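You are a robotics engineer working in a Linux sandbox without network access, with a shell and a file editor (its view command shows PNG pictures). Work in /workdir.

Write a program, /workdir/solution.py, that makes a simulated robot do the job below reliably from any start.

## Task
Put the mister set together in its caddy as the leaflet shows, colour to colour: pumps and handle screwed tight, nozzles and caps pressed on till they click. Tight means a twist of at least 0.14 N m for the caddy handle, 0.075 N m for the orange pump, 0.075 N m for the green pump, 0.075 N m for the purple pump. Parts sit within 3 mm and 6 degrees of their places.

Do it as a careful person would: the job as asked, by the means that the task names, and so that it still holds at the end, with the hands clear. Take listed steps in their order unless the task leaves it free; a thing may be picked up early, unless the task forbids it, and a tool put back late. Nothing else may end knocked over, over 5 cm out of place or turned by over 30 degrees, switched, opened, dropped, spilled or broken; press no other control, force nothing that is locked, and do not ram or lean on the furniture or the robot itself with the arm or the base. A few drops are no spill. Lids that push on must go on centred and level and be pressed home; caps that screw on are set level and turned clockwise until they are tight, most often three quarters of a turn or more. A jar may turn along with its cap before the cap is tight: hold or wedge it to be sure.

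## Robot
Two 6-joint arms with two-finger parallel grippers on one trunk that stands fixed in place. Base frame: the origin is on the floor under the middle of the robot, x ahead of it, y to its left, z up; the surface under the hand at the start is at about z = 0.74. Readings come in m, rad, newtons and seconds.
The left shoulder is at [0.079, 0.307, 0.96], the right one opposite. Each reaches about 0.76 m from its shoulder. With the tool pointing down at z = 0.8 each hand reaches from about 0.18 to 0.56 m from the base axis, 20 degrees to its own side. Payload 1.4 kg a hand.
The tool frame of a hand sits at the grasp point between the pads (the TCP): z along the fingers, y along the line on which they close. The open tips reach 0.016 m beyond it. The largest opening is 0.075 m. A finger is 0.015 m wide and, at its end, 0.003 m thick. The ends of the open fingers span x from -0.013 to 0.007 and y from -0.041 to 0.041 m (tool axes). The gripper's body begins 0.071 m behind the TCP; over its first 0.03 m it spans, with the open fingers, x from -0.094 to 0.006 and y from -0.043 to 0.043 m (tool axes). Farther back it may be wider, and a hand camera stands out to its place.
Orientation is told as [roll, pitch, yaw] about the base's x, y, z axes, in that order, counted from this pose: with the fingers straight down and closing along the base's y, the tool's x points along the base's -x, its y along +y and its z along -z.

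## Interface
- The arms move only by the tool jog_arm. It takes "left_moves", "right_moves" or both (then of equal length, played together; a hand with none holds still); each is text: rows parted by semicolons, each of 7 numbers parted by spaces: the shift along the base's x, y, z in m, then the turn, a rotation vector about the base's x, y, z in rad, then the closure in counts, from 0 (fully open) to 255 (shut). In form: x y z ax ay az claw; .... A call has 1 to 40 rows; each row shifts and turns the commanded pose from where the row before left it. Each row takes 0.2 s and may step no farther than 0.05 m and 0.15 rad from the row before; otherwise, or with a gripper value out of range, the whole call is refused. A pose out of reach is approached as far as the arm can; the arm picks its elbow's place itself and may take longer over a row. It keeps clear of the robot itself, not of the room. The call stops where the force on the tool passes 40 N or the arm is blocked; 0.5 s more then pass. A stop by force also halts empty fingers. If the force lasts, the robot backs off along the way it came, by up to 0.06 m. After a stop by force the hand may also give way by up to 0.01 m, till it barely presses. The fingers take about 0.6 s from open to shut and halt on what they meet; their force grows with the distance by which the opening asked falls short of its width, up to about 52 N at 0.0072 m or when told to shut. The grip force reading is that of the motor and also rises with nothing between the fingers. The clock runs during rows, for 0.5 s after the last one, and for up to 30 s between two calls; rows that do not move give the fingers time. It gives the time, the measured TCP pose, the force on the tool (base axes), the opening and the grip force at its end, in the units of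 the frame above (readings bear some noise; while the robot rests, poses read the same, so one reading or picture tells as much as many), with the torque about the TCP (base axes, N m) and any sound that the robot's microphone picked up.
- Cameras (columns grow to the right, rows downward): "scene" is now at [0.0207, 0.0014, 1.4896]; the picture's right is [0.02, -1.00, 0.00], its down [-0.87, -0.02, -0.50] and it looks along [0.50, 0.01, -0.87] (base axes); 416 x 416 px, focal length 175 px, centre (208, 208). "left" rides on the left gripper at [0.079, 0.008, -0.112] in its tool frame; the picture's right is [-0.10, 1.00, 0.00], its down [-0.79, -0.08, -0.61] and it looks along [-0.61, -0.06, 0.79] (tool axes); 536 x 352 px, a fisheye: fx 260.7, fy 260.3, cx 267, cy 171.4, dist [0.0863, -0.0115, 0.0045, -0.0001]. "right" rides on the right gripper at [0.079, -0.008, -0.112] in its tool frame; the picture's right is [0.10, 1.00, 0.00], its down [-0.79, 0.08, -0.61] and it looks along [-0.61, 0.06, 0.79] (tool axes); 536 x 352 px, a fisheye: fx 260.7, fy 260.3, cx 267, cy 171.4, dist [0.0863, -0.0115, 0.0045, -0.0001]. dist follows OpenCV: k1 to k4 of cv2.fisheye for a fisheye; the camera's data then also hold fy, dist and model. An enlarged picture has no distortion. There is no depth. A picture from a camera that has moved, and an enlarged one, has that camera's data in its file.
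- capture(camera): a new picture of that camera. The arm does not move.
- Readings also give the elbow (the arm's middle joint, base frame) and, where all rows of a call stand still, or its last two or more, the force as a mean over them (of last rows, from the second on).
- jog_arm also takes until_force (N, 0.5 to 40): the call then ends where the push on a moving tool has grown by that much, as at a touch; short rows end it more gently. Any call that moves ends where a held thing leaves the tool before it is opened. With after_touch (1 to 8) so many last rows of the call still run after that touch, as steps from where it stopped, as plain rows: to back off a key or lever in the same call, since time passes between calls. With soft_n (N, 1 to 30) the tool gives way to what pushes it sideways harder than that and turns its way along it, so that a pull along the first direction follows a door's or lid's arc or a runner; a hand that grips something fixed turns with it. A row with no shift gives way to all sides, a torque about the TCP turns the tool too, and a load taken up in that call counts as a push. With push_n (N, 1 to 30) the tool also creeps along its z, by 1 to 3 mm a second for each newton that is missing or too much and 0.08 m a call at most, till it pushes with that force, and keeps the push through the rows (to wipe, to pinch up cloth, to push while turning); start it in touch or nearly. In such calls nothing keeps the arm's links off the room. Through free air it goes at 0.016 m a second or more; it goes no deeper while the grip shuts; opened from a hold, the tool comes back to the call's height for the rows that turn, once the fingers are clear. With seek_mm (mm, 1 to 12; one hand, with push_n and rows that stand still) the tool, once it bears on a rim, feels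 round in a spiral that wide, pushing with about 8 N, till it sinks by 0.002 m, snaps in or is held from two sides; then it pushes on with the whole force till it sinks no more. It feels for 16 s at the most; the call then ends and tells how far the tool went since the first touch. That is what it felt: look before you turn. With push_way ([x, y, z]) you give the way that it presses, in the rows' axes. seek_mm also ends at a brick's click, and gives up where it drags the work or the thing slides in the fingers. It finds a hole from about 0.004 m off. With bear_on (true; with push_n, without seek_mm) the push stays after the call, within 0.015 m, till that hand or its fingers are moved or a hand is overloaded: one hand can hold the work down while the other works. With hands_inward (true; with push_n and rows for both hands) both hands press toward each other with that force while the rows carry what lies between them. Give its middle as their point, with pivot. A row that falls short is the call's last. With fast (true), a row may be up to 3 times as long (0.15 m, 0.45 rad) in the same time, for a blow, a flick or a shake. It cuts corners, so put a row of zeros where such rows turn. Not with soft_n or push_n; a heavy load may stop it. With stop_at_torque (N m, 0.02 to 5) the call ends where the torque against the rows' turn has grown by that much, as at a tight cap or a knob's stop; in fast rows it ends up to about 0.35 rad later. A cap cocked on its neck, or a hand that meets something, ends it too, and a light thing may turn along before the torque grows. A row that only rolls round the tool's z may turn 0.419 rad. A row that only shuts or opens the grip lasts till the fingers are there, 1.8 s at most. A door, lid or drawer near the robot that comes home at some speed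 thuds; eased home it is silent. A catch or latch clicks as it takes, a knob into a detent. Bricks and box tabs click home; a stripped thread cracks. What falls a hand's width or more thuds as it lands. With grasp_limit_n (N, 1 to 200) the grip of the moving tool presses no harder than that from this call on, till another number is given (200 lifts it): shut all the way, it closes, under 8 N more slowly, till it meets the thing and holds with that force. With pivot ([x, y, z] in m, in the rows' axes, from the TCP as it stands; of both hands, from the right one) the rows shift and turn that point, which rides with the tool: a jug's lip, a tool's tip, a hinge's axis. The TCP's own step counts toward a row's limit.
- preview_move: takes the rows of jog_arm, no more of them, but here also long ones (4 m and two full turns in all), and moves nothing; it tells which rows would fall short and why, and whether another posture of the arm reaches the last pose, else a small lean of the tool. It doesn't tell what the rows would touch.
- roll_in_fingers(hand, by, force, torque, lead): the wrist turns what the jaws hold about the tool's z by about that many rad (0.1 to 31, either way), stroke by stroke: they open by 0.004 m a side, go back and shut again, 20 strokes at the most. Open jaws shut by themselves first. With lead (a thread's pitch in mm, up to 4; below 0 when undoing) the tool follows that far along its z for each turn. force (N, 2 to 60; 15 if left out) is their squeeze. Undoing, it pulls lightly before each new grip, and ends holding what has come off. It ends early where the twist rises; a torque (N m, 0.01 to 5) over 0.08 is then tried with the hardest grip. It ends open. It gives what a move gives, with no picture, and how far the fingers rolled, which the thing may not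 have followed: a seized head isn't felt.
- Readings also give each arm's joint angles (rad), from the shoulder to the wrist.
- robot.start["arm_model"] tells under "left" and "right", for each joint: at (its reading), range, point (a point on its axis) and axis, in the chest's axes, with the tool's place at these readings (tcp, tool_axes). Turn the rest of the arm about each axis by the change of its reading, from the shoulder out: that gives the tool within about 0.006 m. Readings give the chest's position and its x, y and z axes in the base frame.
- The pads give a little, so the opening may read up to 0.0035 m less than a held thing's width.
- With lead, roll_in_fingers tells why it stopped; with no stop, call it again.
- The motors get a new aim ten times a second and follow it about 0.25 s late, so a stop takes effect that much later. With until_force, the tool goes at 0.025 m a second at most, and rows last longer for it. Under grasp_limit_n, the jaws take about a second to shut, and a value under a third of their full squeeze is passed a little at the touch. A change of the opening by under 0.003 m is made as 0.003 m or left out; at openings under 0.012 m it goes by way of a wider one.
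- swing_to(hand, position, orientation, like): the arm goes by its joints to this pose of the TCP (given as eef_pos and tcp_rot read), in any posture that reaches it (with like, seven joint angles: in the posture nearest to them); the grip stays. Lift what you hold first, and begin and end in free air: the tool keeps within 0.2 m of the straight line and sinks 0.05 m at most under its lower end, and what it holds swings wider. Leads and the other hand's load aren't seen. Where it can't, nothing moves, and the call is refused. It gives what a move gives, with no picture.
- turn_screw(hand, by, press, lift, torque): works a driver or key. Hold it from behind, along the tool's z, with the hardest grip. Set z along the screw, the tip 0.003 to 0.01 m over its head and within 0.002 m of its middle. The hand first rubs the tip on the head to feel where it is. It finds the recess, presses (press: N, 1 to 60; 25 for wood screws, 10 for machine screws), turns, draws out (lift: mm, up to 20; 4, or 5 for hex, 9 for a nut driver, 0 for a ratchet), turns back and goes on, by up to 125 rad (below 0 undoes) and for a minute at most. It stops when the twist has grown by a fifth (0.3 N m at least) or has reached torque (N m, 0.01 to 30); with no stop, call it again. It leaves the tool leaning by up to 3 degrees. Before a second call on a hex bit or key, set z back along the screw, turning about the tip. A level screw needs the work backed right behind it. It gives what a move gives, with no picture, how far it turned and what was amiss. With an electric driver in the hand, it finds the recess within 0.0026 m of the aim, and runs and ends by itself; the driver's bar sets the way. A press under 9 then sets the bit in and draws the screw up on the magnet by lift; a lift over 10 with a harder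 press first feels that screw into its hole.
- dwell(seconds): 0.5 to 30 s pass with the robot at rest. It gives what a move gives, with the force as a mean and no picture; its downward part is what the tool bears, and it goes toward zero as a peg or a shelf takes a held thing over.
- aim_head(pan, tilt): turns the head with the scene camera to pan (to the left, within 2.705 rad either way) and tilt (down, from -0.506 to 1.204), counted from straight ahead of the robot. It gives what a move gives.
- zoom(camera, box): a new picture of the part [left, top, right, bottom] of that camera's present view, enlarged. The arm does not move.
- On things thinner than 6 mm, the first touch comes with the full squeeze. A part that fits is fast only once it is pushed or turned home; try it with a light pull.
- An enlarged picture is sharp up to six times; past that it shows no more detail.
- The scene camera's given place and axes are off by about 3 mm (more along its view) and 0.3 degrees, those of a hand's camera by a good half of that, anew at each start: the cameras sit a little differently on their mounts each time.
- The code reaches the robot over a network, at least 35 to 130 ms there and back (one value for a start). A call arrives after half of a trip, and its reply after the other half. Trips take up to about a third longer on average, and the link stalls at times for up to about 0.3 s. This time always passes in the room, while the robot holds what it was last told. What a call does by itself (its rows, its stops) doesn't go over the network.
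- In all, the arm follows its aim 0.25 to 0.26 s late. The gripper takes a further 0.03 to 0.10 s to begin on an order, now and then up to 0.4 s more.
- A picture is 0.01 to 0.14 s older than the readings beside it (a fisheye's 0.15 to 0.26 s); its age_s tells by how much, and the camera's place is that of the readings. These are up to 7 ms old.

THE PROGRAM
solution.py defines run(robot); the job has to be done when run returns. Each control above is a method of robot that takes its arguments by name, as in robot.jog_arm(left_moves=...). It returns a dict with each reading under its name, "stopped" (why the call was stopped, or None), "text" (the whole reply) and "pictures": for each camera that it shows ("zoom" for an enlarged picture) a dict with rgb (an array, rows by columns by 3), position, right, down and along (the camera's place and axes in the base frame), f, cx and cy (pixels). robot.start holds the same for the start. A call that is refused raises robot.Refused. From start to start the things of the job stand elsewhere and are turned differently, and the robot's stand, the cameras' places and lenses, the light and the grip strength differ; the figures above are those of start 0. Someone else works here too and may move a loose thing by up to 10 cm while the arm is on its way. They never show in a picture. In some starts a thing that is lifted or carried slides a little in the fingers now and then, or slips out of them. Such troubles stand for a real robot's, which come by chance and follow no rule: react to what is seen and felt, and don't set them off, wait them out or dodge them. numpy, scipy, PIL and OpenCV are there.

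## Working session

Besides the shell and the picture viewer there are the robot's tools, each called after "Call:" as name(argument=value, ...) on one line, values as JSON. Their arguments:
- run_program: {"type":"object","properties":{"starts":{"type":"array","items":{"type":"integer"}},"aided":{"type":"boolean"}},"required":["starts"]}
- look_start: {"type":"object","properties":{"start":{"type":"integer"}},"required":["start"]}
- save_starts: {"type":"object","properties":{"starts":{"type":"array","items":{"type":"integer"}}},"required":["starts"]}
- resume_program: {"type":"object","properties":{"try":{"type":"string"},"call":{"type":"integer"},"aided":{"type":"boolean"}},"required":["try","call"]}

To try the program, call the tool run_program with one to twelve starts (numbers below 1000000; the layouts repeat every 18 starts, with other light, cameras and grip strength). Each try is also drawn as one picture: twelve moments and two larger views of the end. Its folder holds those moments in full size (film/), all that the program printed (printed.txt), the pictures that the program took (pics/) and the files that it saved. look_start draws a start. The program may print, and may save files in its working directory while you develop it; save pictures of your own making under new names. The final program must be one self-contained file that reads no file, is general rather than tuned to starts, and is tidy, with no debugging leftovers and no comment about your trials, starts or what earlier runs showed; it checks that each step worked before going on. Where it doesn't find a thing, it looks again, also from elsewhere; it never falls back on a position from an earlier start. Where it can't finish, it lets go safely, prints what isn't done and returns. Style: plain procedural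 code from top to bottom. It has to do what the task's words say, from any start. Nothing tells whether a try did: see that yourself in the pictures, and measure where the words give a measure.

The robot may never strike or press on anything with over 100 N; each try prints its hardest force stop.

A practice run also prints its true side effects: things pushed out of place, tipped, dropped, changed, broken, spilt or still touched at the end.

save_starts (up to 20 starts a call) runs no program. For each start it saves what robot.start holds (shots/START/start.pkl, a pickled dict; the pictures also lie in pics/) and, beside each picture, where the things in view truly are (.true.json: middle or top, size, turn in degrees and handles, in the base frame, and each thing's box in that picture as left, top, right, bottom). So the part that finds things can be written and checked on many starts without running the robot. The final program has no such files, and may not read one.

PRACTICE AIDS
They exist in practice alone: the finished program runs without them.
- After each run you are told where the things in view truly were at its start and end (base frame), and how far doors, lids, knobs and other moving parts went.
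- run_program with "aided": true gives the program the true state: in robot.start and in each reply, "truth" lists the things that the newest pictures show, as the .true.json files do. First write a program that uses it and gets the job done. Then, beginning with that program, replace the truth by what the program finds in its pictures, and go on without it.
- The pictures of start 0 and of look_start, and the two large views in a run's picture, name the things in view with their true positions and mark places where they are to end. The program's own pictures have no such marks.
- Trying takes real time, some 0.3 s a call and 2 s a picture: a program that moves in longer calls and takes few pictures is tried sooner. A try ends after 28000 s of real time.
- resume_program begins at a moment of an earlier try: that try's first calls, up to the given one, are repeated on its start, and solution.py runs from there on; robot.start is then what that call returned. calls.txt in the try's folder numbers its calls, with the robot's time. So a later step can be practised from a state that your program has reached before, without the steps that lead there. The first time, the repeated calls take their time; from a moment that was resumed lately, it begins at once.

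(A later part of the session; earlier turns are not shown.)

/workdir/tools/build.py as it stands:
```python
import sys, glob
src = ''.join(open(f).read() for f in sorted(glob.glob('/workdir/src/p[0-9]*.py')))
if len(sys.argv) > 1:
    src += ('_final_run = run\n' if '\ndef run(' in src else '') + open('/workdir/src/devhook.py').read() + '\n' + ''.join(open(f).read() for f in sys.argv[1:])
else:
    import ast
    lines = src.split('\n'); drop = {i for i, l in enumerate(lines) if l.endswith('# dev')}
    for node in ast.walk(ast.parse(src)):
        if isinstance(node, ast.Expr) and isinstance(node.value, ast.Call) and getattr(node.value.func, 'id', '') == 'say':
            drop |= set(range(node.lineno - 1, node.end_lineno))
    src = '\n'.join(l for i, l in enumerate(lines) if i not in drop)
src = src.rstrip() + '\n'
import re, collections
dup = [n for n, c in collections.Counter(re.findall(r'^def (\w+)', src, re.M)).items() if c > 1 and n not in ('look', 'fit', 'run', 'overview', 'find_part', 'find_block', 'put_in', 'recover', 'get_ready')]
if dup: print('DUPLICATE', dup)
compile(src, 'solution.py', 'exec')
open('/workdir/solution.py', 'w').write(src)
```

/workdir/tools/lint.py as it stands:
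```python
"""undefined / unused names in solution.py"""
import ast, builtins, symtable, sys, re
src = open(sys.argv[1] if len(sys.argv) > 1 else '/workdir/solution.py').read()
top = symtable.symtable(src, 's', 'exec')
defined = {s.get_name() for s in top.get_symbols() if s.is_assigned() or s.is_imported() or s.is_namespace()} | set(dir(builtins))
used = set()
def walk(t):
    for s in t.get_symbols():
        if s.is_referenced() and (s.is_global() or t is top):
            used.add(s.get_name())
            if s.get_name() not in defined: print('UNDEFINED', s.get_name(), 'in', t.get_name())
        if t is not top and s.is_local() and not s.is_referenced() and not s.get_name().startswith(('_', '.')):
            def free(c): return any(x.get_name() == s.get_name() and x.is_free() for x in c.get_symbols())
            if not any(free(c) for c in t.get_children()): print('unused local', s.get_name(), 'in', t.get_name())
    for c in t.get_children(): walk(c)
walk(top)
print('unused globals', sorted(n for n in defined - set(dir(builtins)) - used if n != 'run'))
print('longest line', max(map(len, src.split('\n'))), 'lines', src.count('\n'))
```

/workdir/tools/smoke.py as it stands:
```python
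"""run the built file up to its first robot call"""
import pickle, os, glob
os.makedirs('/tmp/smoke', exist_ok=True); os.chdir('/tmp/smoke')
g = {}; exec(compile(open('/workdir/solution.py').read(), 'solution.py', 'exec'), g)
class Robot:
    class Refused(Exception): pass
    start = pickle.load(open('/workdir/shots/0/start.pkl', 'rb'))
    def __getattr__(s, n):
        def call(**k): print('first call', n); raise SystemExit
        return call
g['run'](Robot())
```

```bash
cd /workdir && python3 tools/build.py && python3 tools/lint.py | grep -v "unused local"; OMP_NUM_THREADS=1 python3 tools/smoke.py 2>&1 | tail -5; wc -l solution.py; grep -n "say(\|_DEV\|_tb\|open(\|pickle" solution.py | head; rm -rf src_bak_064; cp -r src src_bak_064; cp solution.py src_bak_064/solution_064.py
```

```text
unused globals []
longest line 140 lines 2552
first call jog_arm
2552 solution.py
```

Call:
run_program(starts=[218,254,238,239,240,241,242,243,244,245,246,247], aided=false)

```text
start 218: the program ran to its end; ended at 2103 s after 1315 calls; force stops 0; side effects: none; picture: runs/064_start218/film.png
truly, at the start (base frame, m): bamboo caddy middle [0.412, 0.24, 0.76], turned -41.0 degrees; orange bottle middle [0.327, 0.467, 0.782], turned -143.0 degrees; green bottle middle [0.332, 0.36, 0.782], turned 36.0 degrees; purple bottle middle [0.532, 0.301, 0.782], turned -102.0 degrees; refill funnel middle [0.691, 0.051, 0.813], turned -147.0 degrees; caddy handle middle [0.091, 0.492, 0.812], turned -148.0 degrees; orange pump middle [0.467, 0.093, 0.753], turned -159.0 degrees; orange nozzle middle [0.503, -0.054, 0.747], turned -170.0 degrees; orange cap middle [0.247, 0.357, 0.754], turned -112.0 degrees; green pump middle [0.433, 0.022, 0.753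], turned -105.0 degrees; green nozzle middle [0.302, 0.299, 0.747], turned 65.0 degrees; green cap middle [0.377, 0.44, 0.754], turned -42.0 degrees; purple pump middle [0.627, -0.007, 0.753], turned 34.0 degrees; purple nozzle middle [0.662, 0.251, 0.747], turned -109.0 degrees; purple cap middle [0.43, 0.395, 0.754], turned 92.0 degrees; mister leaflet middle [0.552, 0.514, 0.873], turned -39.0 degrees
truly, at the end (base frame, m): bamboo caddy middle [0.412, 0.24, 0.76], turned -41.0 degrees; orange bottle middle [0.356, 0.237, 0.791], turned -32.0 degrees; green bottle middle [0.407, 0.296, 0.791], turned 29.0 degrees; purple bottle middle [0.466, 0.244, 0.791], turned -105.0 degrees; refill funnel middle [0.415, 0.185, 0.77], turned -144.0 degrees; caddy handle middle [0.091, 0.492, 0.812], turned -148.0 degrees; orange pump middle [0.356, 0.237, 0.81], turned -53.0 degrees; orange nozzle middle [0.356, 0.237, 0.852], turned -139.0 degrees; orange cap middle [0.356, 0.237, 0.852], turned 176.0 degrees; green pump middle [0.407, 0.296, 0.81], turned 135.0 degrees; green nozzle middle [0.407, 0.296, 0.852], turned 49.0 degrees; green cap middle [0.407, 0.296, 0.852], turned -65.0 degrees; purple nozzle middle [0.466, 0.244, 0.852], turned -88.0 degrees; purple cap middle [0.466, 0.244, 0.852], turned 69.0 degrees; soap box middle [0.021, 0.566, 0.748], turned -39.0 degrees; pink mailer right inner wall middle [-0.071, 0.644, 0.741], turned to 0.0 degrees (shut 90.0, open 0.0)
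truly, parts that move: pink mailer right inner wall turns from 90 (shut) to 0 (open) degrees: 0 at the start, 0 to 0 on the way, 0 at the end
Trouble: the handle is not to be seen
Trouble: the handle keeps moving
Trouble: the handle keeps moving
Trouble: the handle is not where it was
Trouble: the handle is not where it was
Trouble: the handle is not where it was
Trouble: the handle keeps moving
Not done: handle

start 254: the program ran to its end; ended at 773 s after 589 calls; force stops 0; side effects: none; picture: runs/064_start254/film.png
truly, at the start (base frame, m): bamboo caddy middle [0.412, 0.24, 0.76], turned -41.0 degrees; orange bottle middle [0.327, 0.467, 0.782], turned -143.0 degrees; green bottle middle [0.332, 0.36, 0.782], turned 36.0 degrees; purple bottle middle [0.532, 0.301, 0.782], turned -102.0 degrees; refill funnel middle [0.691, 0.051, 0.813], turned -147.0 degrees; caddy handle middle [0.091, 0.492, 0.812], turned -148.0 degrees; orange pump middle [0.467, 0.093, 0.753], turned -159.0 degrees; orange nozzle middle [0.503, -0.054, 0.747], turned -170.0 degrees; orange cap middle [0.247, 0.357, 0.754], turned -112.0 degrees; green pump middle [0.433, 0.022, 0.753], turned -105.0 degrees; green nozzle middle [0.302, 0.299, 0.747], turned 65.0 degrees; green cap middle [0.377, 0.44, 0.754], turned -42.0 degrees; purple pump middle [0.627, -0.007, 0.753], turned 34.0 degrees; purple cap middle [0.43, 0.395, 0.754], turned 92.0 degrees; hand cream box middle [0.099, 0.629, 0.748], turned -39.0 degrees; soap box middle [0.021, 0.566, 0.748], turned -39.0 degrees
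truly, at the end (base frame, m): bamboo caddy middle [0.412, 0.24, 0.76], turned -41.0 degrees; orange bottle middle [0.357, 0.237, 0.791], turned 171.0 degrees; green bottle middle [0.408, 0.295, 0.791], turned 25.0 degrees; purple bottle middle [0.498, 0.171, 0.768], turned -167.0 degrees; refill funnel middle [0.416, 0.185, 0.77], turned -138.0 degrees; caddy handle middle [0.091, 0.492, 0.812], turned -148.0 degrees; orange pump middle [0.467, 0.093, 0.753], turned -159.0 degrees; orange nozzle middle [0.503, -0.054, 0.747], turned -170.0 degrees; orange cap middle [0.247, 0.357, 0.754], turned -112.0 degrees; green pump middle [0.433, 0.022, 0.753], turned -105.0 degrees; green nozzle middle [0.302, 0.299, 0.747], turned 65.0 degrees; green cap middle [0.377, 0.44, 0.754], turned -42.0 degrees; purple pump middle [0.627, -0.007, 0.753], turned 34.0 degrees; purple cap middle [0.43, 0.395, 0.754], turned 92.0 degrees; soap box middle [0.021, 0.566, 0.748], turned -39.0 degrees; pink mailer right inner wall middle [-0.071, 0.644, 0.741], turned to 0.0 degrees (shut 90.0, open 0.0)
truly, parts that move: pink mailer right inner wall turns from 90 (shut) to 0 (open) degrees: 0 at the start, 0 to 0 on the way, 0 at the end
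Trouble: the left arm stopped: stopped in row 7 (left hand): the held thing left the tool; the commanded pose is now the measured one
Trouble: the purple bottle is not to be seen
Trouble: the purple bottle is not to be seen
Trouble: the purple bottle is not to be seen
Trouble: the purple bottle is not to be seen
Trouble: the purple bottle is not to be seen
Trouble: the purple bottle is not to be seen
Not done: purple bottle, orange pump, green pump, purple pump, orange nozzle, green nozzle, purple nozzle, orange cap, green cap, purple cap, handle

start 238: the program ran to its end; ended at 1921 s after 1081 calls; force stops 0; side effects: none; picture: runs/064_start238/film.png
truly, at the start (base frame, m): bamboo caddy middle [0.526, -0.06, 0.76], turned -67.0 degrees; orange bottle middle [0.601, 0.308, 0.782], turned 155.0 degrees; green bottle middle [0.419, 0.15, 0.782], turned 103.0 degrees; purple bottle middle [0.604, 0.089, 0.782], turned 152.0 degrees; refill funnel middle [0.57, -0.323, 0.813], turned -165.0 degrees; caddy handle middle [0.459, 0.253, 0.812], turned -148.0 degrees; orange pump middle [0.43, -0.285, 0.753], turned 147.0 degrees; orange nozzle middle [0.369, -0.436, 0.747], turned 69.0 degrees; orange cap middle [0.346, 0.129, 0.754], turned -169.0 degrees; green pump middle [0.352, -0.174, 0.753], turned 15.0 degrees; green nozzle middle [0.518, -0.445, 0.747], turned -46.0 degrees; green cap middle [0.528, 0.276, 0.754], turned 6.0 degrees; purple pump middle [0.363, -0.342, 0.753], turned 161.0 degrees; purple nozzle middle [0.405, -0.3, 0.747], turned -111.0 degrees; purple cap middle [0.485, 0.161, 0.754], turned -92.0 degrees; soap box middle [0.465, 0.435, 0.748], turned -84.0 degrees
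truly, at the end (base frame, m): bamboo caddy middle [0.526, -0.06, 0.76], turned -67.0 degrees; orange bottle middle [0.475, -0.038, 0.791], turned 120.0 degrees; green bottle middle [0.547, -0.009, 0.791], turned 94.0 degrees; purple bottle middle [0.577, -0.081, 0.791], turned -34.0 degrees; refill funnel middle [0.506, -0.112, 0.77], turned -143.0 degrees; caddy handle middle [0.459, 0.253, 0.812], turned -148.0 degrees; orange pump middle [0.475, -0.038, 0.81], turned 160.0 degrees; orange nozzle middle [0.475, -0.038, 0.852], turned 132.0 degrees; orange cap middle [0.475, -0.038, 0.852], turned 166.0 degrees; green pump middle [0.547, -0.009, 0.81], turned 132.0 degrees; green nozzle middle [0.547, -0.009, 0.852], turned -5.0 degrees; green cap middle [0.368, -0.065, 0.753], turned -155.0 degrees; purple pump middle [0.577, -0.081, 0.81], turned 4.0 degrees; purple nozzle middle [0.577, -0.081, 0.852], turned -88.0 degrees; purple cap middle [0.577, -0.081, 0.852], turned -105.0 degrees; pink mailer right front ear middle [0.369, 0.635, 0.741], turned to -0.0 degrees (shut 90.0, open 0.0)
truly, parts that move: pink mailer right front ear turns from 90 (shut) to 0 (open) degrees: -0 at the start, -0 to -0 on the way, -0 at the end
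Trouble: no clear way for the left arm
Trouble: the left arm stopped: stopped in row 10 (left hand): the held thing left the tool; the commanded pose is now the measured one
Trouble: the green cap is held up on its way down
Trouble: the green cap is held up on its way down
Trouble: the green cap is held up on its way down
Trouble: the green cap is held up on its way down
Trouble: the green cap is held up on its way down
Trouble: the green cap is held up on its way down
Trouble: the right arm stopped: out of reach
Not done: green cap, handle

start 239: the program ran to its end; ended at 1760 s after 1013 calls; force stops 0; side effects: none; picture: runs/064_start239/film.png
truly, at the start (base frame, m): bamboo caddy middle [0.507, -0.102, 0.76], turned 144.0 degrees; orange bottle middle [0.423, 0.172, 0.782], turned -7.0 degrees; green bottle middle [0.463, 0.058, 0.782], turned -101.0 degrees; purple bottle middle [0.525, 0.073, 0.782], turned 77.0 degrees; refill funnel middle [0.571, -0.382, 0.813], turned 164.0 degrees; caddy handle middle [0.511, 0.208, 0.812], turned 151.0 degrees; orange pump middle [0.698, -0.148, 0.753], turned -151.0 degrees; orange nozzle middle [0.422, -0.26, 0.747], turned 125.0 degrees; green pump middle [0.371, -0.27, 0.753], turned -162.0 degrees; green nozzle middle [0.719, -0.462, 0.747], turned 96.0 degrees; purple pump middle [0.365, -0.323, 0.753], turned 138.0 degrees; purple nozzle middle [0.716, -0.245, 0.747], turned -81.0 degrees; purple cap middle [0.617, 0.196, 0.754], turned -140.0 degrees; soap box middle [0.515, 0.385, 0.748], turned -84.0 degrees; pink mailer right front ear middle [0.419, 0.585, 0.741], turned to -0.0 degrees (shut 90.0, open 0.0); pink mailer right inner wall middle [0.505, 0.506, 0.741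], turned to 0.0 degrees (shut 90.0, open 0.0)
truly, at the end (base frame, m): bamboo caddy middle [0.508, -0.101, 0.76], turned 144.0 degrees; orange bottle middle [0.562, -0.091, 0.791], turned -24.0 degrees; green bottle middle [0.516, -0.155, 0.791], turned -110.0 degrees; purple bottle middle [0.453, -0.11, 0.791], turned 69.0 degrees; refill funnel middle [0.498, -0.046, 0.77], turned -162.0 degrees; caddy handle middle [0.508, -0.101, 0.841], turned 121.0 degrees; orange pump middle [0.562, -0.091, 0.81], turned -139.0 degrees; orange nozzle middle [0.562, -0.091, 0.852], turned 136.0 degrees; orange cap middle [0.562, -0.091, 0.852], turned -113.0 degrees; green pump middle [0.516, -0.155, 0.81], turned -149.0 degrees; green nozzle middle [0.516, -0.155, 0.853], turned 98.0 degrees; green cap middle [0.516, -0.155, 0.852], turned 140.0 degrees; purple pump middle [0.453, -0.11, 0.81], turned -140.0 degrees; purple nozzle middle [0.453, -0.11, 0.852], turned -41.0 degrees; purple cap middle [0.453, -0.11, 0.852], turned -122.0 degrees; pink mailer right front ear middle [0.419, 0.585, 0.741], turned to -0.0 degrees (shut 90.0, open 0.0)
truly, parts that move: pink mailer right front ear turns from 90 (shut) to 0 (open) degrees: -0 at the start, -0 to -0 on the way, -0 at the end; pink mailer right inner wall turns from 90 (shut) to 0 (open) degrees: 0 at the start, 0 to 0 on the way, 0 at the end; pink mailer front wall turns from 90 (shut) to 0 (open) degrees: 0 at the start, 0 to 0 on the way, 0 at the end
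The mister set is together.

start 240: the program ran to its end; ended at 1858 s after 1090 calls; force stops 0; side effects: none; picture: runs/064_start240/film.png
truly, at the start (base frame, m): bamboo caddy middle [0.497, -0.07, 0.76], turned -87.0 degrees; orange bottle middle [0.638, 0.021, 0.782], turned -166.0 degrees; green bottle middle [0.535, 0.078, 0.782], turned 159.0 degrees; purple bottle middle [0.65, 0.264, 0.782], turned -139.0 degrees; refill funnel middle [0.603, -0.309, 0.813], turned 176.0 degrees; caddy handle middle [0.561, 0.307, 0.812], turned 169.0 degrees; orange pump middle [0.451, -0.255, 0.753], turned 67.0 degrees; orange nozzle middle [0.38, -0.33, 0.747], turned 32.0 degrees; orange cap middle [0.358, 0.2, 0.754], turned 65.0 degrees; green pump middle [0.484, -0.407, 0.753], turned 20.0 degrees; green nozzle middle [0.37, -0.075, 0.747], turned -168.0 degrees; green cap middle [0.377, 0.131, 0.754], turned -118.0 degrees; purple pump middle [0.401, -0.203, 0.753], turned -47.0 degrees; purple nozzle middle [0.465, -0.437, 0.747], turned -18.0 degrees; purple cap middle [0.377, 0.072, 0.754], turned -50.0 degrees; soap box middle [0.465, 0.435, 0.748], turned -84.0 degrees
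truly, at the end (base frame, m): bamboo caddy middle [0.495, -0.066, 0.76], turned -83.0 degrees; orange bottle middle [0.451, -0.033, 0.791], turned -176.0 degrees; green bottle middle [0.528, -0.023, 0.791], turned -84.0 degrees; purple bottle middle [0.538, -0.1, 0.791], turned 156.0 degrees; refill funnel middle [0.461, -0.109, 0.77], turned -155.0 degrees; caddy handle middle [0.495, -0.066, 0.841], turned -102.0 degrees; orange pump middle [0.451, -0.033, 0.81], turned -147.0 degrees; orange nozzle middle [0.451, -0.033, 0.852], turned 81.0 degrees; orange cap middle [0.451, -0.033, 0.852], turned 48.0 degrees; green pump middle [0.528, -0.023, 0.81], turned -52.0 degrees; green nozzle middle [0.528, -0.023, 0.852], turned -173.0 degrees; green cap middle [0.528, -0.023, 0.852], turned -135.0 degrees; purple pump middle [0.538, -0.1, 0.81], turned -144.0 degrees; purple cap middle [0.538, -0.1, 0.852], turned -75.0 degrees; pink mailer right front ear middle [0.369, 0.635, 0.741], turned to -0.0 degrees (shut 90.0, open 0.0); pink mailer front wall middle [0.368, 0.755, 0.741], turned to 0.0 degrees (shut 90.0, open 0.0)
truly, parts that move: pink mailer right front ear turns from 90 (shut) to 0 (open) degrees: -0 at the start, -0 to -0 on the way, -0 at the end; pink mailer front wall turns from 90 (shut) to 0 (open) degrees: 0 at the start, 0 to 0 on the way, 0 at the end
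Trouble: the left arm stopped: stopped in row 5 (left hand): the held thing left the tool; the commanded pose is now the measured one
The mister set is together.

start 241: the program ran to its end; ended at 1948 s after 1106 calls; force stops 0; side effects: none; picture: runs/064_start241/film.png
truly, at the start (base frame, m): bamboo caddy middle [0.538, 0.056, 0.76], turned 10.0 degrees; orange bottle middle [0.369, 0.199, 0.782], turned 41.0 degrees; green bottle middle [0.357, 0.322, 0.782], turned -158.0 degrees; purple bottle middle [0.565, 0.208, 0.782], turned -130.0 degrees; refill funnel middle [0.551, -0.204, 0.813], turned 180.0 degrees; caddy handle middle [0.575, 0.426, 0.812], turned 175.0 degrees; orange nozzle middle [0.429, -0.284, 0.747], turned 121.0 degrees; orange cap middle [0.475, 0.487, 0.754], turned -143.0 degrees; green pump middle [0.44, -0.242, 0.752], turned -39.0 degrees; green nozzle middle [0.461, -0.159, 0.747], turned -68.0 degrees; green cap middle [0.383, 0.043, 0.754], turned -8.0 degrees; purple pump middle [0.383, -0.224, 0.753], turned 89.0 degrees; purple nozzle middle [0.38, -0.096, 0.747], turned 100.0 degrees; purple cap middle [0.553, 0.369, 0.754], turned -132.0 degrees; long blue tile middle [0.521, -0.692, 0.744], turned -94.0 degrees
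truly, at the end (base frame, m): bamboo caddy middle [0.538, 0.057, 0.76], turned 10.0 degrees; orange bottle middle [0.506, 0.012, 0.791], turned 41.0 degrees; green bottle middle [0.492, 0.089, 0.791], turned -179.0 degrees; purple bottle middle [0.57, 0.102, 0.791], turned -125.0 degrees; refill funnel middle [0.584, 0.027, 0.77], turned -159.0 degrees; caddy handle middle [0.538, 0.057, 0.841], turned 153.0 degrees; orange nozzle middle [0.506, 0.012, 0.852], turned 146.0 degrees; orange cap middle [0.506, 0.012, 0.852], turned 162.0 degrees; green pump middle [0.492, 0.089, 0.81], turned -151.0 degrees; green nozzle middle [0.492, 0.089, 0.853], turned -46.0 degrees; green cap middle [0.492, 0.089, 0.852], turned 2.0 degrees; purple pump middle [0.57, 0.102, 0.81], turned -116.0 degrees; purple nozzle middle [0.57, 0.102, 0.852], turned 129.0 degrees; purple cap middle [0.57, 0.102, 0.852], turned 172.0 degrees
The mister set is together.

start 242: the program ran to its end; ended at 1856 s after 1032 calls; force stops 0; side effects: none; picture: runs/064_start242/film.png
truly, at the start (base frame, m): bamboo caddy middle [0.525, 0.025, 0.76], turned -90.0 degrees; orange bottle middle [0.492, 0.398, 0.782], turned -18.0 degrees; green bottle middle [0.497, 0.251, 0.782], turned 122.0 degrees; purple bottle middle [0.385, 0.134, 0.782], turned 77.0 degrees; refill funnel middle [0.645, -0.251, 0.813], turned -172.0 degrees; caddy handle middle [0.431, 0.342, 0.812], turned -158.0 degrees; orange pump middle [0.442, -0.11, 0.753], turned -124.0 degrees; orange nozzle middle [0.402, -0.004, 0.747], turned -23.0 degrees; orange cap middle [0.368, 0.25, 0.754], turned -169.0 degrees; green pump middle [0.648, -0.014, 0.753], turned -147.0 degrees; green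 nozzle middle [0.406, -0.124, 0.747], turned 127.0 degrees; green cap middle [0.456, 0.174, 0.754], turned 70.0 degrees; purple pump middle [0.577, -0.133, 0.753], turned 77.0 degrees; purple nozzle middle [0.366, 0.021, 0.747], turned -107.0 degrees; purple cap middle [0.377, 0.321, 0.754], turned -8.0 degrees; pump holder middle [0.641, -0.225, 0.775], turned -82.0 degrees
truly, at the end (base frame, m): bamboo caddy middle [0.526, 0.027, 0.76], turned -88.0 degrees; orange bottle middle [0.485, 0.065, 0.791], turned -2.0 degrees; green bottle middle [0.563, 0.067, 0.791], turned 83.0 degrees; purple bottle middle [0.566, -0.01, 0.791], turned -156.0 degrees; refill funnel middle [0.489, -0.013, 0.77], turned -148.0 degrees; caddy handle middle [0.526, 0.027, 0.841], turned 153.0 degrees; orange pump middle [0.485, 0.065, 0.81], turned -121.0 degrees; orange nozzle middle [0.485, 0.065, 0.853], turned -14.0 degrees; orange cap middle [0.485, 0.065, 0.852], turned 176.0 degrees; green pump middle [0.563, 0.067, 0.81], turned 114.0 degrees; green nozzle middle [0.563, 0.067, 0.853], turned 164.0 degrees; green cap middle [0.563, 0.067, 0.852], turned 72.0 degrees; purple pump middle [0.566, -0.01, 0.81], turned -46.0 degrees; purple nozzle middle [0.566, -0.01, 0.853], turned -96.0 degrees; purple cap middle [0.566, -0.01, 0.852], turned -49.0 degrees; pink mailer right front ear middle [0.369, 0.735, 0.741], turned to -0.0 degrees (shut 90.0, open 0.0)
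truly, parts that move: pink mailer right front ear turns from 90 (shut) to 0 (open) degrees: -0 at the start, -0 to -0 on the way, -0 at the end
Trouble: no clear way for the left arm
Trouble: the left arm stopped: stopped in row 5 (left hand): the held thing left the tool; the commanded pose is now the measured one
The mister set is together.

start 243: the program ran to its end; ended at 1805 s after 1062 calls; force stops 0; side effects: none; picture: runs/064_start243/film.png
truly, at the start (base frame, m): bamboo caddy middle [0.478, 0.082, 0.76], turned -100.0 degrees; orange bottle middle [0.442, 0.268, 0.782], turned 140.0 degrees; green bottle middle [0.307, 0.146, 0.782], turned -69.0 degrees; purple bottle middle [0.291, 0.266, 0.782], turned 150.0 degrees; refill funnel middle [0.459, -0.25, 0.813], turned 173.0 degrees; caddy handle middle [0.256, 0.407, 0.812], turned -143.0 degrees; orange pump middle [0.265, -0.321, 0.753], turned -112.0 degrees; orange nozzle middle [0.267, -0.151, 0.747], turned -79.0 degrees; orange cap middle [0.646, 0.238, 0.754], turned -176.0 degrees; green pump middle [0.421, -0.342, 0.753], turned 107.0 degrees; green nozzle middle [0.356, -0.226, 0.747], turned 130.0 degrees; green cap middle [0.358, -0.1, 0.754], turned -3.0 degrees; purple pump middle [0.338, -0.236, 0.753], turned -81.0 degrees; purple nozzle middle [0.3, -0.072, 0.747], turned -33.0 degrees; purple cap middle [0.334, 0.384, 0.754], turned 39.0 degrees; soap box middle [0.365, 0.535, 0.748], turned -84.0 degrees
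truly, at the end (base frame, m): bamboo caddy middle [0.48, 0.083, 0.76], turned -100.0 degrees; orange bottle middle [0.447, 0.128, 0.791], turned 126.0 degrees; green bottle middle [0.525, 0.115, 0.791], turned -49.0 degrees; purple bottle middle [0.511, 0.039, 0.791], turned 72.0 degrees; refill funnel middle [0.434, 0.051, 0.77], turned -149.0 degrees; caddy handle middle [0.48, 0.083, 0.841], turned 138.0 degrees; orange pump middle [0.447, 0.128, 0.81], turned -134.0 degrees; orange nozzle middle [0.447, 0.128, 0.852], turned -46.0 degrees; orange cap middle [0.447, 0.128, 0.852], turned 166.0 degrees; green pump middle [0.525, 0.115, 0.81], turned -135.0 degrees; green nozzle middle [0.525, 0.115, 0.852], turned 171.0 degrees; green cap middle [0.525, 0.115, 0.852], turned 24.0 degrees; purple pump middle [0.511, 0.039, 0.81], turned -116.0 degrees; purple nozzle middle [0.511, 0.039, 0.852], turned 0.0 degrees; purple cap middle [0.511, 0.039, 0.852], turned -48.0 degrees; pink mailer right front ear middle [0.269, 0.735, 0.741], turned to -0.0 degrees (shut 90.0, open 0.0)
truly, parts that move: pink mailer right front ear turns from 90 (shut) to 0 (open) degrees: -0 at the start, -0 to -0 on the way, -0 at the end
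Trouble: the left arm stopped: stopped in row 5 (left hand): the held thing left the tool; the commanded pose is now the measured one
The mister set is together.

start 244: the program ran to its end; ended at 2059 s after 1183 calls; force stops 1, the hardest at 42 N; side effects: none; picture: runs/064_start244/film.png
truly, at the start (base frame, m): bamboo caddy middle [0.365, 0.088, 0.76], turned -10.0 degrees; orange bottle middle [0.363, 0.342, 0.782], turned 91.0 degrees; green bottle middle [0.617, 0.442, 0.782], turned 103.0 degrees; purple bottle middle [0.471, 0.243, 0.782], turned 89.0 degrees; refill funnel middle [0.54, -0.201, 0.813], turned -164.0 degrees; caddy handle middle [0.445, 0.435, 0.812], turned -143.0 degrees; orange pump middle [0.585, 0.154, 0.753], turned -46.0 degrees; orange nozzle middle [0.366, -0.101, 0.747], turned 45.0 degrees; orange cap middle [0.375, 0.229, 0.754], turned -110.0 degrees; green pump middle [0.609, -0.166, 0.753], turned -94.0 degrees; green nozzle middle [0.417, -0.212, 0.747], turned -128.0 degrees; green cap middle [0.584, 0.079, 0.754], turned 42.0 degrees; purple pump middle [0.576, -0.084, 0.752], turned 38.0 degrees; purple nozzle middle [0.289, -0.281, 0.747], turned 38.0 degrees; purple cap middle [0.57, 0.287, 0.754], turned 40.0 degrees; long blue tile middle [0.471, -0.692, 0.744], turned -94.0 degrees
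truly, at the end (base frame, m): bamboo caddy middle [0.363, 0.089, 0.76], turned -8.0 degrees; orange bottle middle [0.319, 0.055, 0.791], turned 56.0 degrees; green bottle middle [0.329, 0.133, 0.791], turned -61.0 degrees; purple bottle middle [0.407, 0.122, 0.791], turned 91.0 degrees; refill funnel middle [0.397, 0.044, 0.77], turned -134.0 degrees; caddy handle middle [0.363, 0.089, 0.841], turned 161.0 degrees; orange pump middle [0.319, 0.055, 0.81], turned 169.0 degrees; orange nozzle middle [0.319, 0.055, 0.853], turned 60.0 degrees; orange cap middle [0.319, 0.055, 0.852], turned -145.0 degrees; green pump middle [0.329, 0.133, 0.81], turned 105.0 degrees; green nozzle middle [0.329, 0.133, 0.852], turned -138.0 degrees; green cap middle [0.329, 0.133, 0.852], turned 53.0 degrees; purple pump middle [0.407, 0.122, 0.81], turned -103.0 degrees; purple nozzle middle [0.407, 0.122, 0.852], turned 27.0 degrees; purple cap middle [0.407, 0.122, 0.852], turned 15.0 degrees; soap box middle [0.415, 0.585, 0.748], turned -84.0 degrees
Trouble: the left arm stopped: stopped in row 7 (left hand): the held thing left the tool; the commanded pose is now the measured one
Trouble: the right arm stopped: stopped in row 9 (right hand): the force on the tool passed its limit at 42 N (the readings are from after the stop); the commanded pose is now the measured one
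Trouble: neither hand can get the green nozzle to its place
Trouble: neither hand can get the green nozzle to its place
Trouble: the green nozzle is not where it seemed to be
The mister set is together.

start 245: the program ran to its end; ended at 1832 s after 1056 calls; force stops 0; side effects: none; picture: runs/064_start245/film.png
truly, at the start (base frame, m): bamboo caddy middle [0.463, 0.229, 0.76], turned 88.0 degrees; orange bottle middle [0.339, 0.263, 0.782], turned -127.0 degrees; green bottle middle [0.39, 0.458, 0.782], turned 126.0 degrees; purple bottle middle [0.364, 0.359, 0.782], turned 6.0 degrees; refill funnel middle [0.555, -0.146, 0.813], turned 180.0 degrees; caddy handle middle [0.536, 0.481, 0.812], turned -143.0 degrees; orange pump middle [0.496, -0.247, 0.753], turned 147.0 degrees; orange nozzle middle [0.365, 0.006, 0.747], turned -144.0 degrees; orange cap middle [0.641, 0.3, 0.754], turned -46.0 degrees; green pump middle [0.464, -0.038, 0.753], turned -69.0 degrees; green nozzle middle [0.49, 0.059, 0.747], turned 58.0 degrees; green cap middle [0.624, 0.128, 0.754], turned 58.0 degrees; purple pump middle [0.622, -0.005, 0.753], turned 82.0 degrees; purple nozzle middle [0.373, 0.122, 0.747], turned 118.0 degrees; purple cap middle [0.491, 0.354, 0.754], turned -109.0 degrees; soap box middle [0.465, 0.635, 0.748], turned -84.0 degrees
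truly, at the end (base frame, m): bamboo caddy middle [0.462, 0.229, 0.76], turned 88.0 degrees; orange bottle middle [0.499, 0.189, 0.791], turned -123.0 degrees; green bottle middle [0.421, 0.193, 0.791], turned 99.0 degrees; purple bottle middle [0.424, 0.27, 0.791], turned 2.0 degrees; refill funnel middle [0.502, 0.266, 0.77], turned -106.0 degrees; caddy handle middle [0.462, 0.229, 0.841], turned -175.0 degrees; orange pump middle [0.499, 0.189, 0.81], turned 1.0 degrees; orange nozzle middle [0.499, 0.189, 0.852], turned -116.0 degrees; orange cap middle [0.499, 0.189, 0.852], turned -59.0 degrees; green pump middle [0.421, 0.193, 0.81], turned -109.0 degrees; green nozzle middle [0.421, 0.193, 0.853], turned 49.0 degrees; green cap middle [0.421, 0.193, 0.852], turned 44.0 degrees; purple pump middle [0.424, 0.27, 0.81], turned 179.0 degrees; purple nozzle middle [0.424, 0.27, 0.852], turned 140.0 degrees; purple cap middle [0.424, 0.27, 0.852], turned -123.0 degrees
The mister set is together.

start 246: the program ran to its end; ended at 2025 s after 1104 calls; force stops 0; side effects: none; picture: runs/064_start246/film.png
truly, at the start (base frame, m): bamboo caddy middle [0.465, 0.11, 0.76], turned -88.0 degrees; orange bottle middle [0.406, 0.298, 0.782], turned 81.0 degrees; green bottle middle [0.473, 0.259, 0.782], turned 139.0 degrees; purple bottle middle [0.508, 0.351, 0.782], turned -157.0 degrees; refill funnel middle [0.563, -0.258, 0.813], turned -177.0 degrees; caddy handle middle [0.575, 0.304, 0.812], turned -144.0 degrees; orange pump middle [0.447, -0.166, 0.755], turned 12.0 degrees; orange nozzle middle [0.391, -0.112, 0.747], turned -34.0 degrees; orange cap middle [0.342, 0.267, 0.754], turned 69.0 degrees; green pump middle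 [0.448, -0.343, 0.753], turned -1.0 degrees; green nozzle middle [0.439, -0.144, 0.747], turned -125.0 degrees; green cap middle [0.494, -0.037, 0.754], turned -56.0 degrees; purple pump middle [0.603, -0.182, 0.761], turned -109.0 degrees; purple nozzle middle [0.658, -0.039, 0.747], turned -18.0 degrees; purple cap middle [0.624, 0.126, 0.754], turned 110.0 degrees; pump holder middle [0.562, -0.232, 0.775], turned -87.0 degrees
truly, at the end (base frame, m): bamboo caddy middle [0.465, 0.11, 0.76], turned -88.0 degrees; orange bottle middle [0.424, 0.147, 0.791], turned 69.0 degrees; green bottle middle [0.503, 0.151, 0.791], turned 133.0 degrees; purple bottle middle [0.505, 0.073, 0.791], turned 128.0 degrees; refill funnel middle [0.428, 0.07, 0.77], turned -136.0 degrees; caddy handle middle [0.465, 0.11, 0.841], turned -165.0 degrees; orange pump middle [0.424, 0.147, 0.81], turned -135.0 degrees; orange nozzle middle [0.424, 0.147, 0.852], turned -7.0 degrees; orange cap middle [0.424, 0.147, 0.852], turned 48.0 degrees; green pump middle [0.503, 0.151, 0.81], turned -108.0 degrees; green nozzle middle [0.503, 0.151, 0.852], turned -92.0 degrees; green cap middle [0.503, 0.151, 0.852], turned -36.0 degrees; purple pump middle [0.505, 0.073, 0.81], turned -155.0 degrees; purple nozzle middle [0.505, 0.073, 0.852], turned 8.0 degrees; purple cap middle [0.505, 0.073, 0.852], turned 129.0 degrees; pink mailer right front ear middle [0.369, 0.735, 0.741], turned to -0.0 degrees (shut 90.0, open 0.0)
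truly, parts that move: pink mailer right front ear turns from 90 (shut) to 0 (open) degrees: -0 at the start, -0 to -0 on the way, -0 at the end
The mister set is together.

start 247: the program ran to its end; ended at 1807 s after 1044 calls; force stops 0; side effects: none; picture: runs/064_start247/film.png
truly, at the start (base frame, m): bamboo caddy middle [0.421, 0.117, 0.76], turned -164.0 degrees; orange bottle middle [0.454, 0.347, 0.782], turned -114.0 degrees; green bottle middle [0.531, 0.493, 0.782], turned -153.0 degrees; purple bottle middle [0.433, 0.456, 0.782], turned 15.0 degrees; refill funnel middle [0.543, -0.146, 0.813], turned 166.0 degrees; caddy handle middle [0.354, 0.487, 0.812], turned 162.0 degrees; orange pump middle [0.603, -0.214, 0.753], turned 173.0 degrees; orange nozzle middle [0.414, -0.232, 0.747], turned 110.0 degrees; orange cap middle [0.357, 0.248, 0.754], turned 165.0 degrees; green pump middle [0.383, -0.205, 0.753], turned 143.0 degrees; green cap middle [0.376, 0.337, 0.754], turned 10.0 degrees; purple pump middle [0.441, -0.157, 0.752], turned -154.0 degrees; purple nozzle middle [0.448, -0.075, 0.747], turned 82.0 degrees; purple cap middle [0.534, 0.295, 0.754], turned 44.0 degrees; soap box middle [0.415, 0.635, 0.748], turned -84.0 degrees; long blue tile middle [0.471, -0.642, 0.744], turned -94.0 degrees
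truly, at the end (base frame, m): bamboo caddy middle [0.421, 0.117, 0.76], turned -164.0 degrees; orange bottle middle [0.447, 0.165, 0.791], turned -132.0 degrees; green bottle middle [0.47, 0.09, 0.791], turned 165.0 degrees; purple bottle middle [0.393, 0.069, 0.791], turned -35.0 degrees; refill funnel middle [0.373, 0.144, 0.77], turned -160.0 degrees; caddy handle middle [0.421, 0.117, 0.841], turned 101.0 degrees; orange pump middle [0.447, 0.165, 0.81], turned -146.0 degrees; orange nozzle middle [0.447, 0.165, 0.852], turned 152.0 degrees; orange cap middle [0.447, 0.165, 0.852], turned 157.0 degrees; green pump middle [0.47, 0.09, 0.81], turned -66.0 degrees; green cap middle [0.47, 0.09, 0.852], turned -34.0 degrees; purple pump middle [0.393, 0.069, 0.81], turned -64.0 degrees; purple nozzle middle [0.393, 0.069, 0.852], turned 99.0 degrees; purple cap middle [0.393, 0.069, 0.852], turned 4.0 degrees
The mister set is together.
```

```bash
cd /workdir; ls runs/064_start254 runs/064_start254/film; ls runs/064_start254/pics | wc -l; tail -5 runs/064_start254/calls.txt | cut -c1-200
```

```text
runs/064_start254:
calls.txt
film
film.png
pics
printed.txt
solution.py

runs/064_start254/film:
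00_0s.png
01_41s.png
02_66s.png
03_107s.png
04_141s.png
05_193s.png
06_241s.png
07_302s.png
08_377s.png
09_501s.png
10_628s.png
11_773s.png
634
585 772.8 s zoom
586 772.9 s zoom
587 773.0 s zoom
588 773.2 s zoom
589 773.3 s zoom
```

View /workdir/runs/064_start254/film.png

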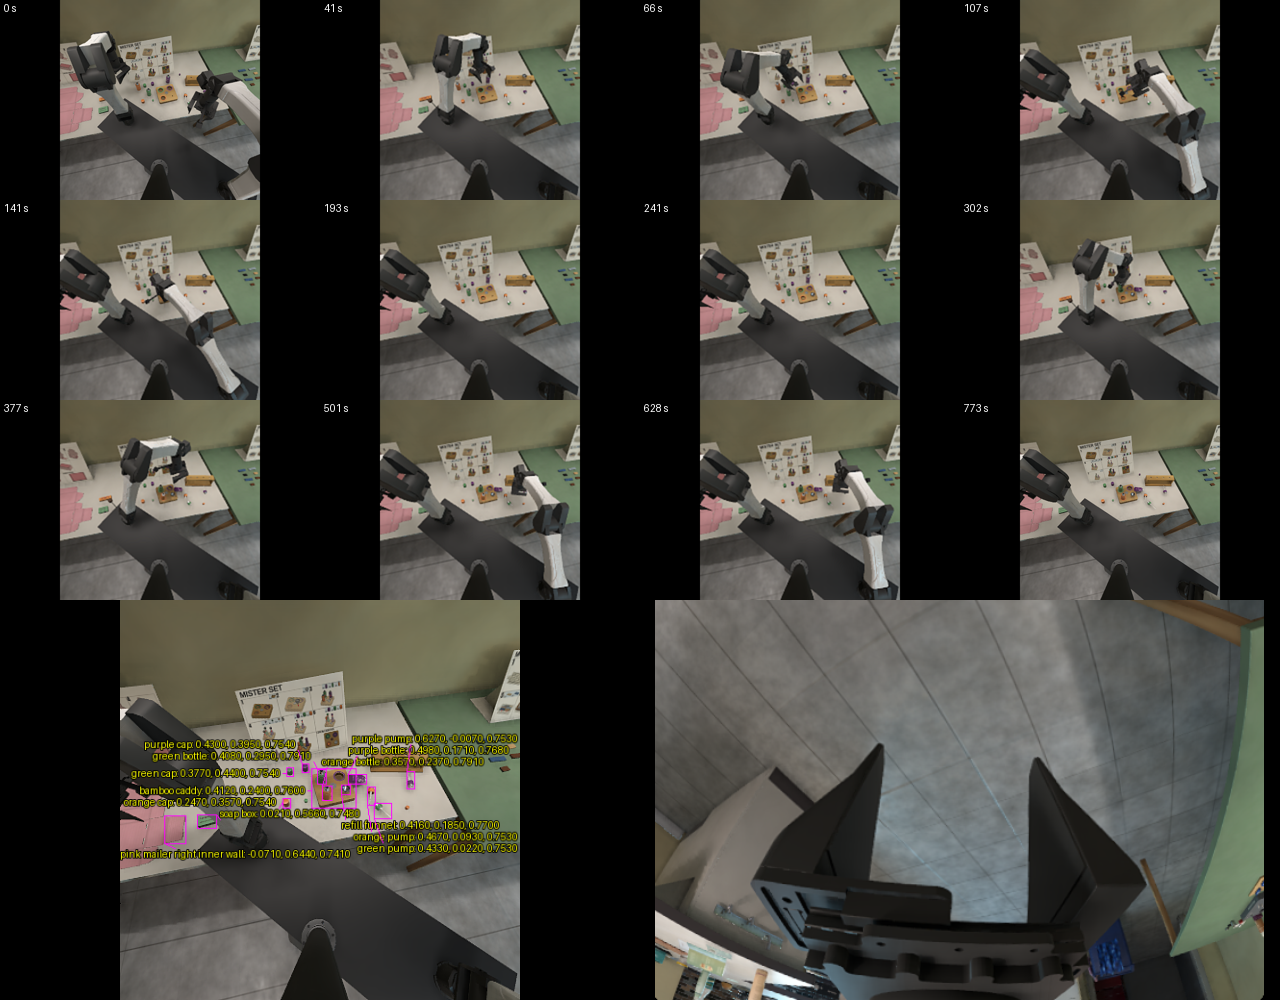

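```bash
cd /workdir && ls runs/064_start254/pics | grep -v json | tail -70 | tr '\n' ' '; grep -v "zoom" runs/064_start254/calls.txt | tail -5 | cut -c1-150; cat runs/064_start254/pics/$(ls runs/064_start254/pics | grep json | tail -1)
```

```text
516_zoom.png 517_zoom.png 518_zoom.png 519_zoom.png 520_zoom.png 521_zoom.png 522_zoom.png 523_zoom.png 524_zoom.png 525_zoom.png 526_zoom.png 527_zoom.png 528_zoom.png 532_zoom.png 536_zoom.png 541_zoom.png 545_zoom.png 549_zoom.png 553_zoom.png 558_zoom.png 559_zoom.png 560_zoom.png 561_zoom.png 562_zoom.png 563_zoom.png 564_zoom.png 565_zoom.png 566_zoom.png 567_zoom.png 568_zoom.png 569_zoom.png 570_zoom.png 571_zoom.png 572_zoom.png 573_zoom.png 575_zoom.png 576_zoom.png 577_zoom.png 578_zoom.png 579_zoom.png 580_zoom.png 581_zoom.png 582_zoom.png 583_zoom.png 584_zoom.png 585_zoom.png 586_zoom.png 587_zoom.png 588_zoom.png 592_zoom.png 597_zoom.png 602_zoom.png 607_zoom.png 611_zoom.png 615_zoom.png 620_zoom.png 621_zoom.png 622_zoom.png 623_zoom.png 624_zoom.png 625_zoom.png 626_zoom.png 627_zoom.png 628_zoom.png 629_zoom.png 630_zoom.png 631_zoom.png 632_zoom.png 633_zoom.png 634_zoom.png 569 759.3 s jog_arm
571 761.7 s jog_arm
572 763.3 s jog_arm
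573 764.2 s jog_arm
574 771.2 s jog_arm
{"position": [0.0074, 0.0357, 1.4872], "right": [0.557, -0.8305, 0.0], "down": [-0.734, -0.4923, -0.4679], "along": [0.3886, 0.2607, -0.8838], "f": 1175.9, "cx": -662.3, "cy": -136.8, "age_s": 0.023}
```

```bash
cd /workdir && python3 - <<'EOF'
import cv2, numpy as np
d='runs/064_start254/pics/'
ims=[cv2.resize(cv2.imread(d+'%d_zoom.png'%k),(400,400)) for k in (532,536,541,545,549,553)]
cv2.imwrite('tmp/m254.png', np.vstack([np.hstack(ims[:3]),np.hstack(ims[3:])]))
EOF
```

```text
(no output)
```

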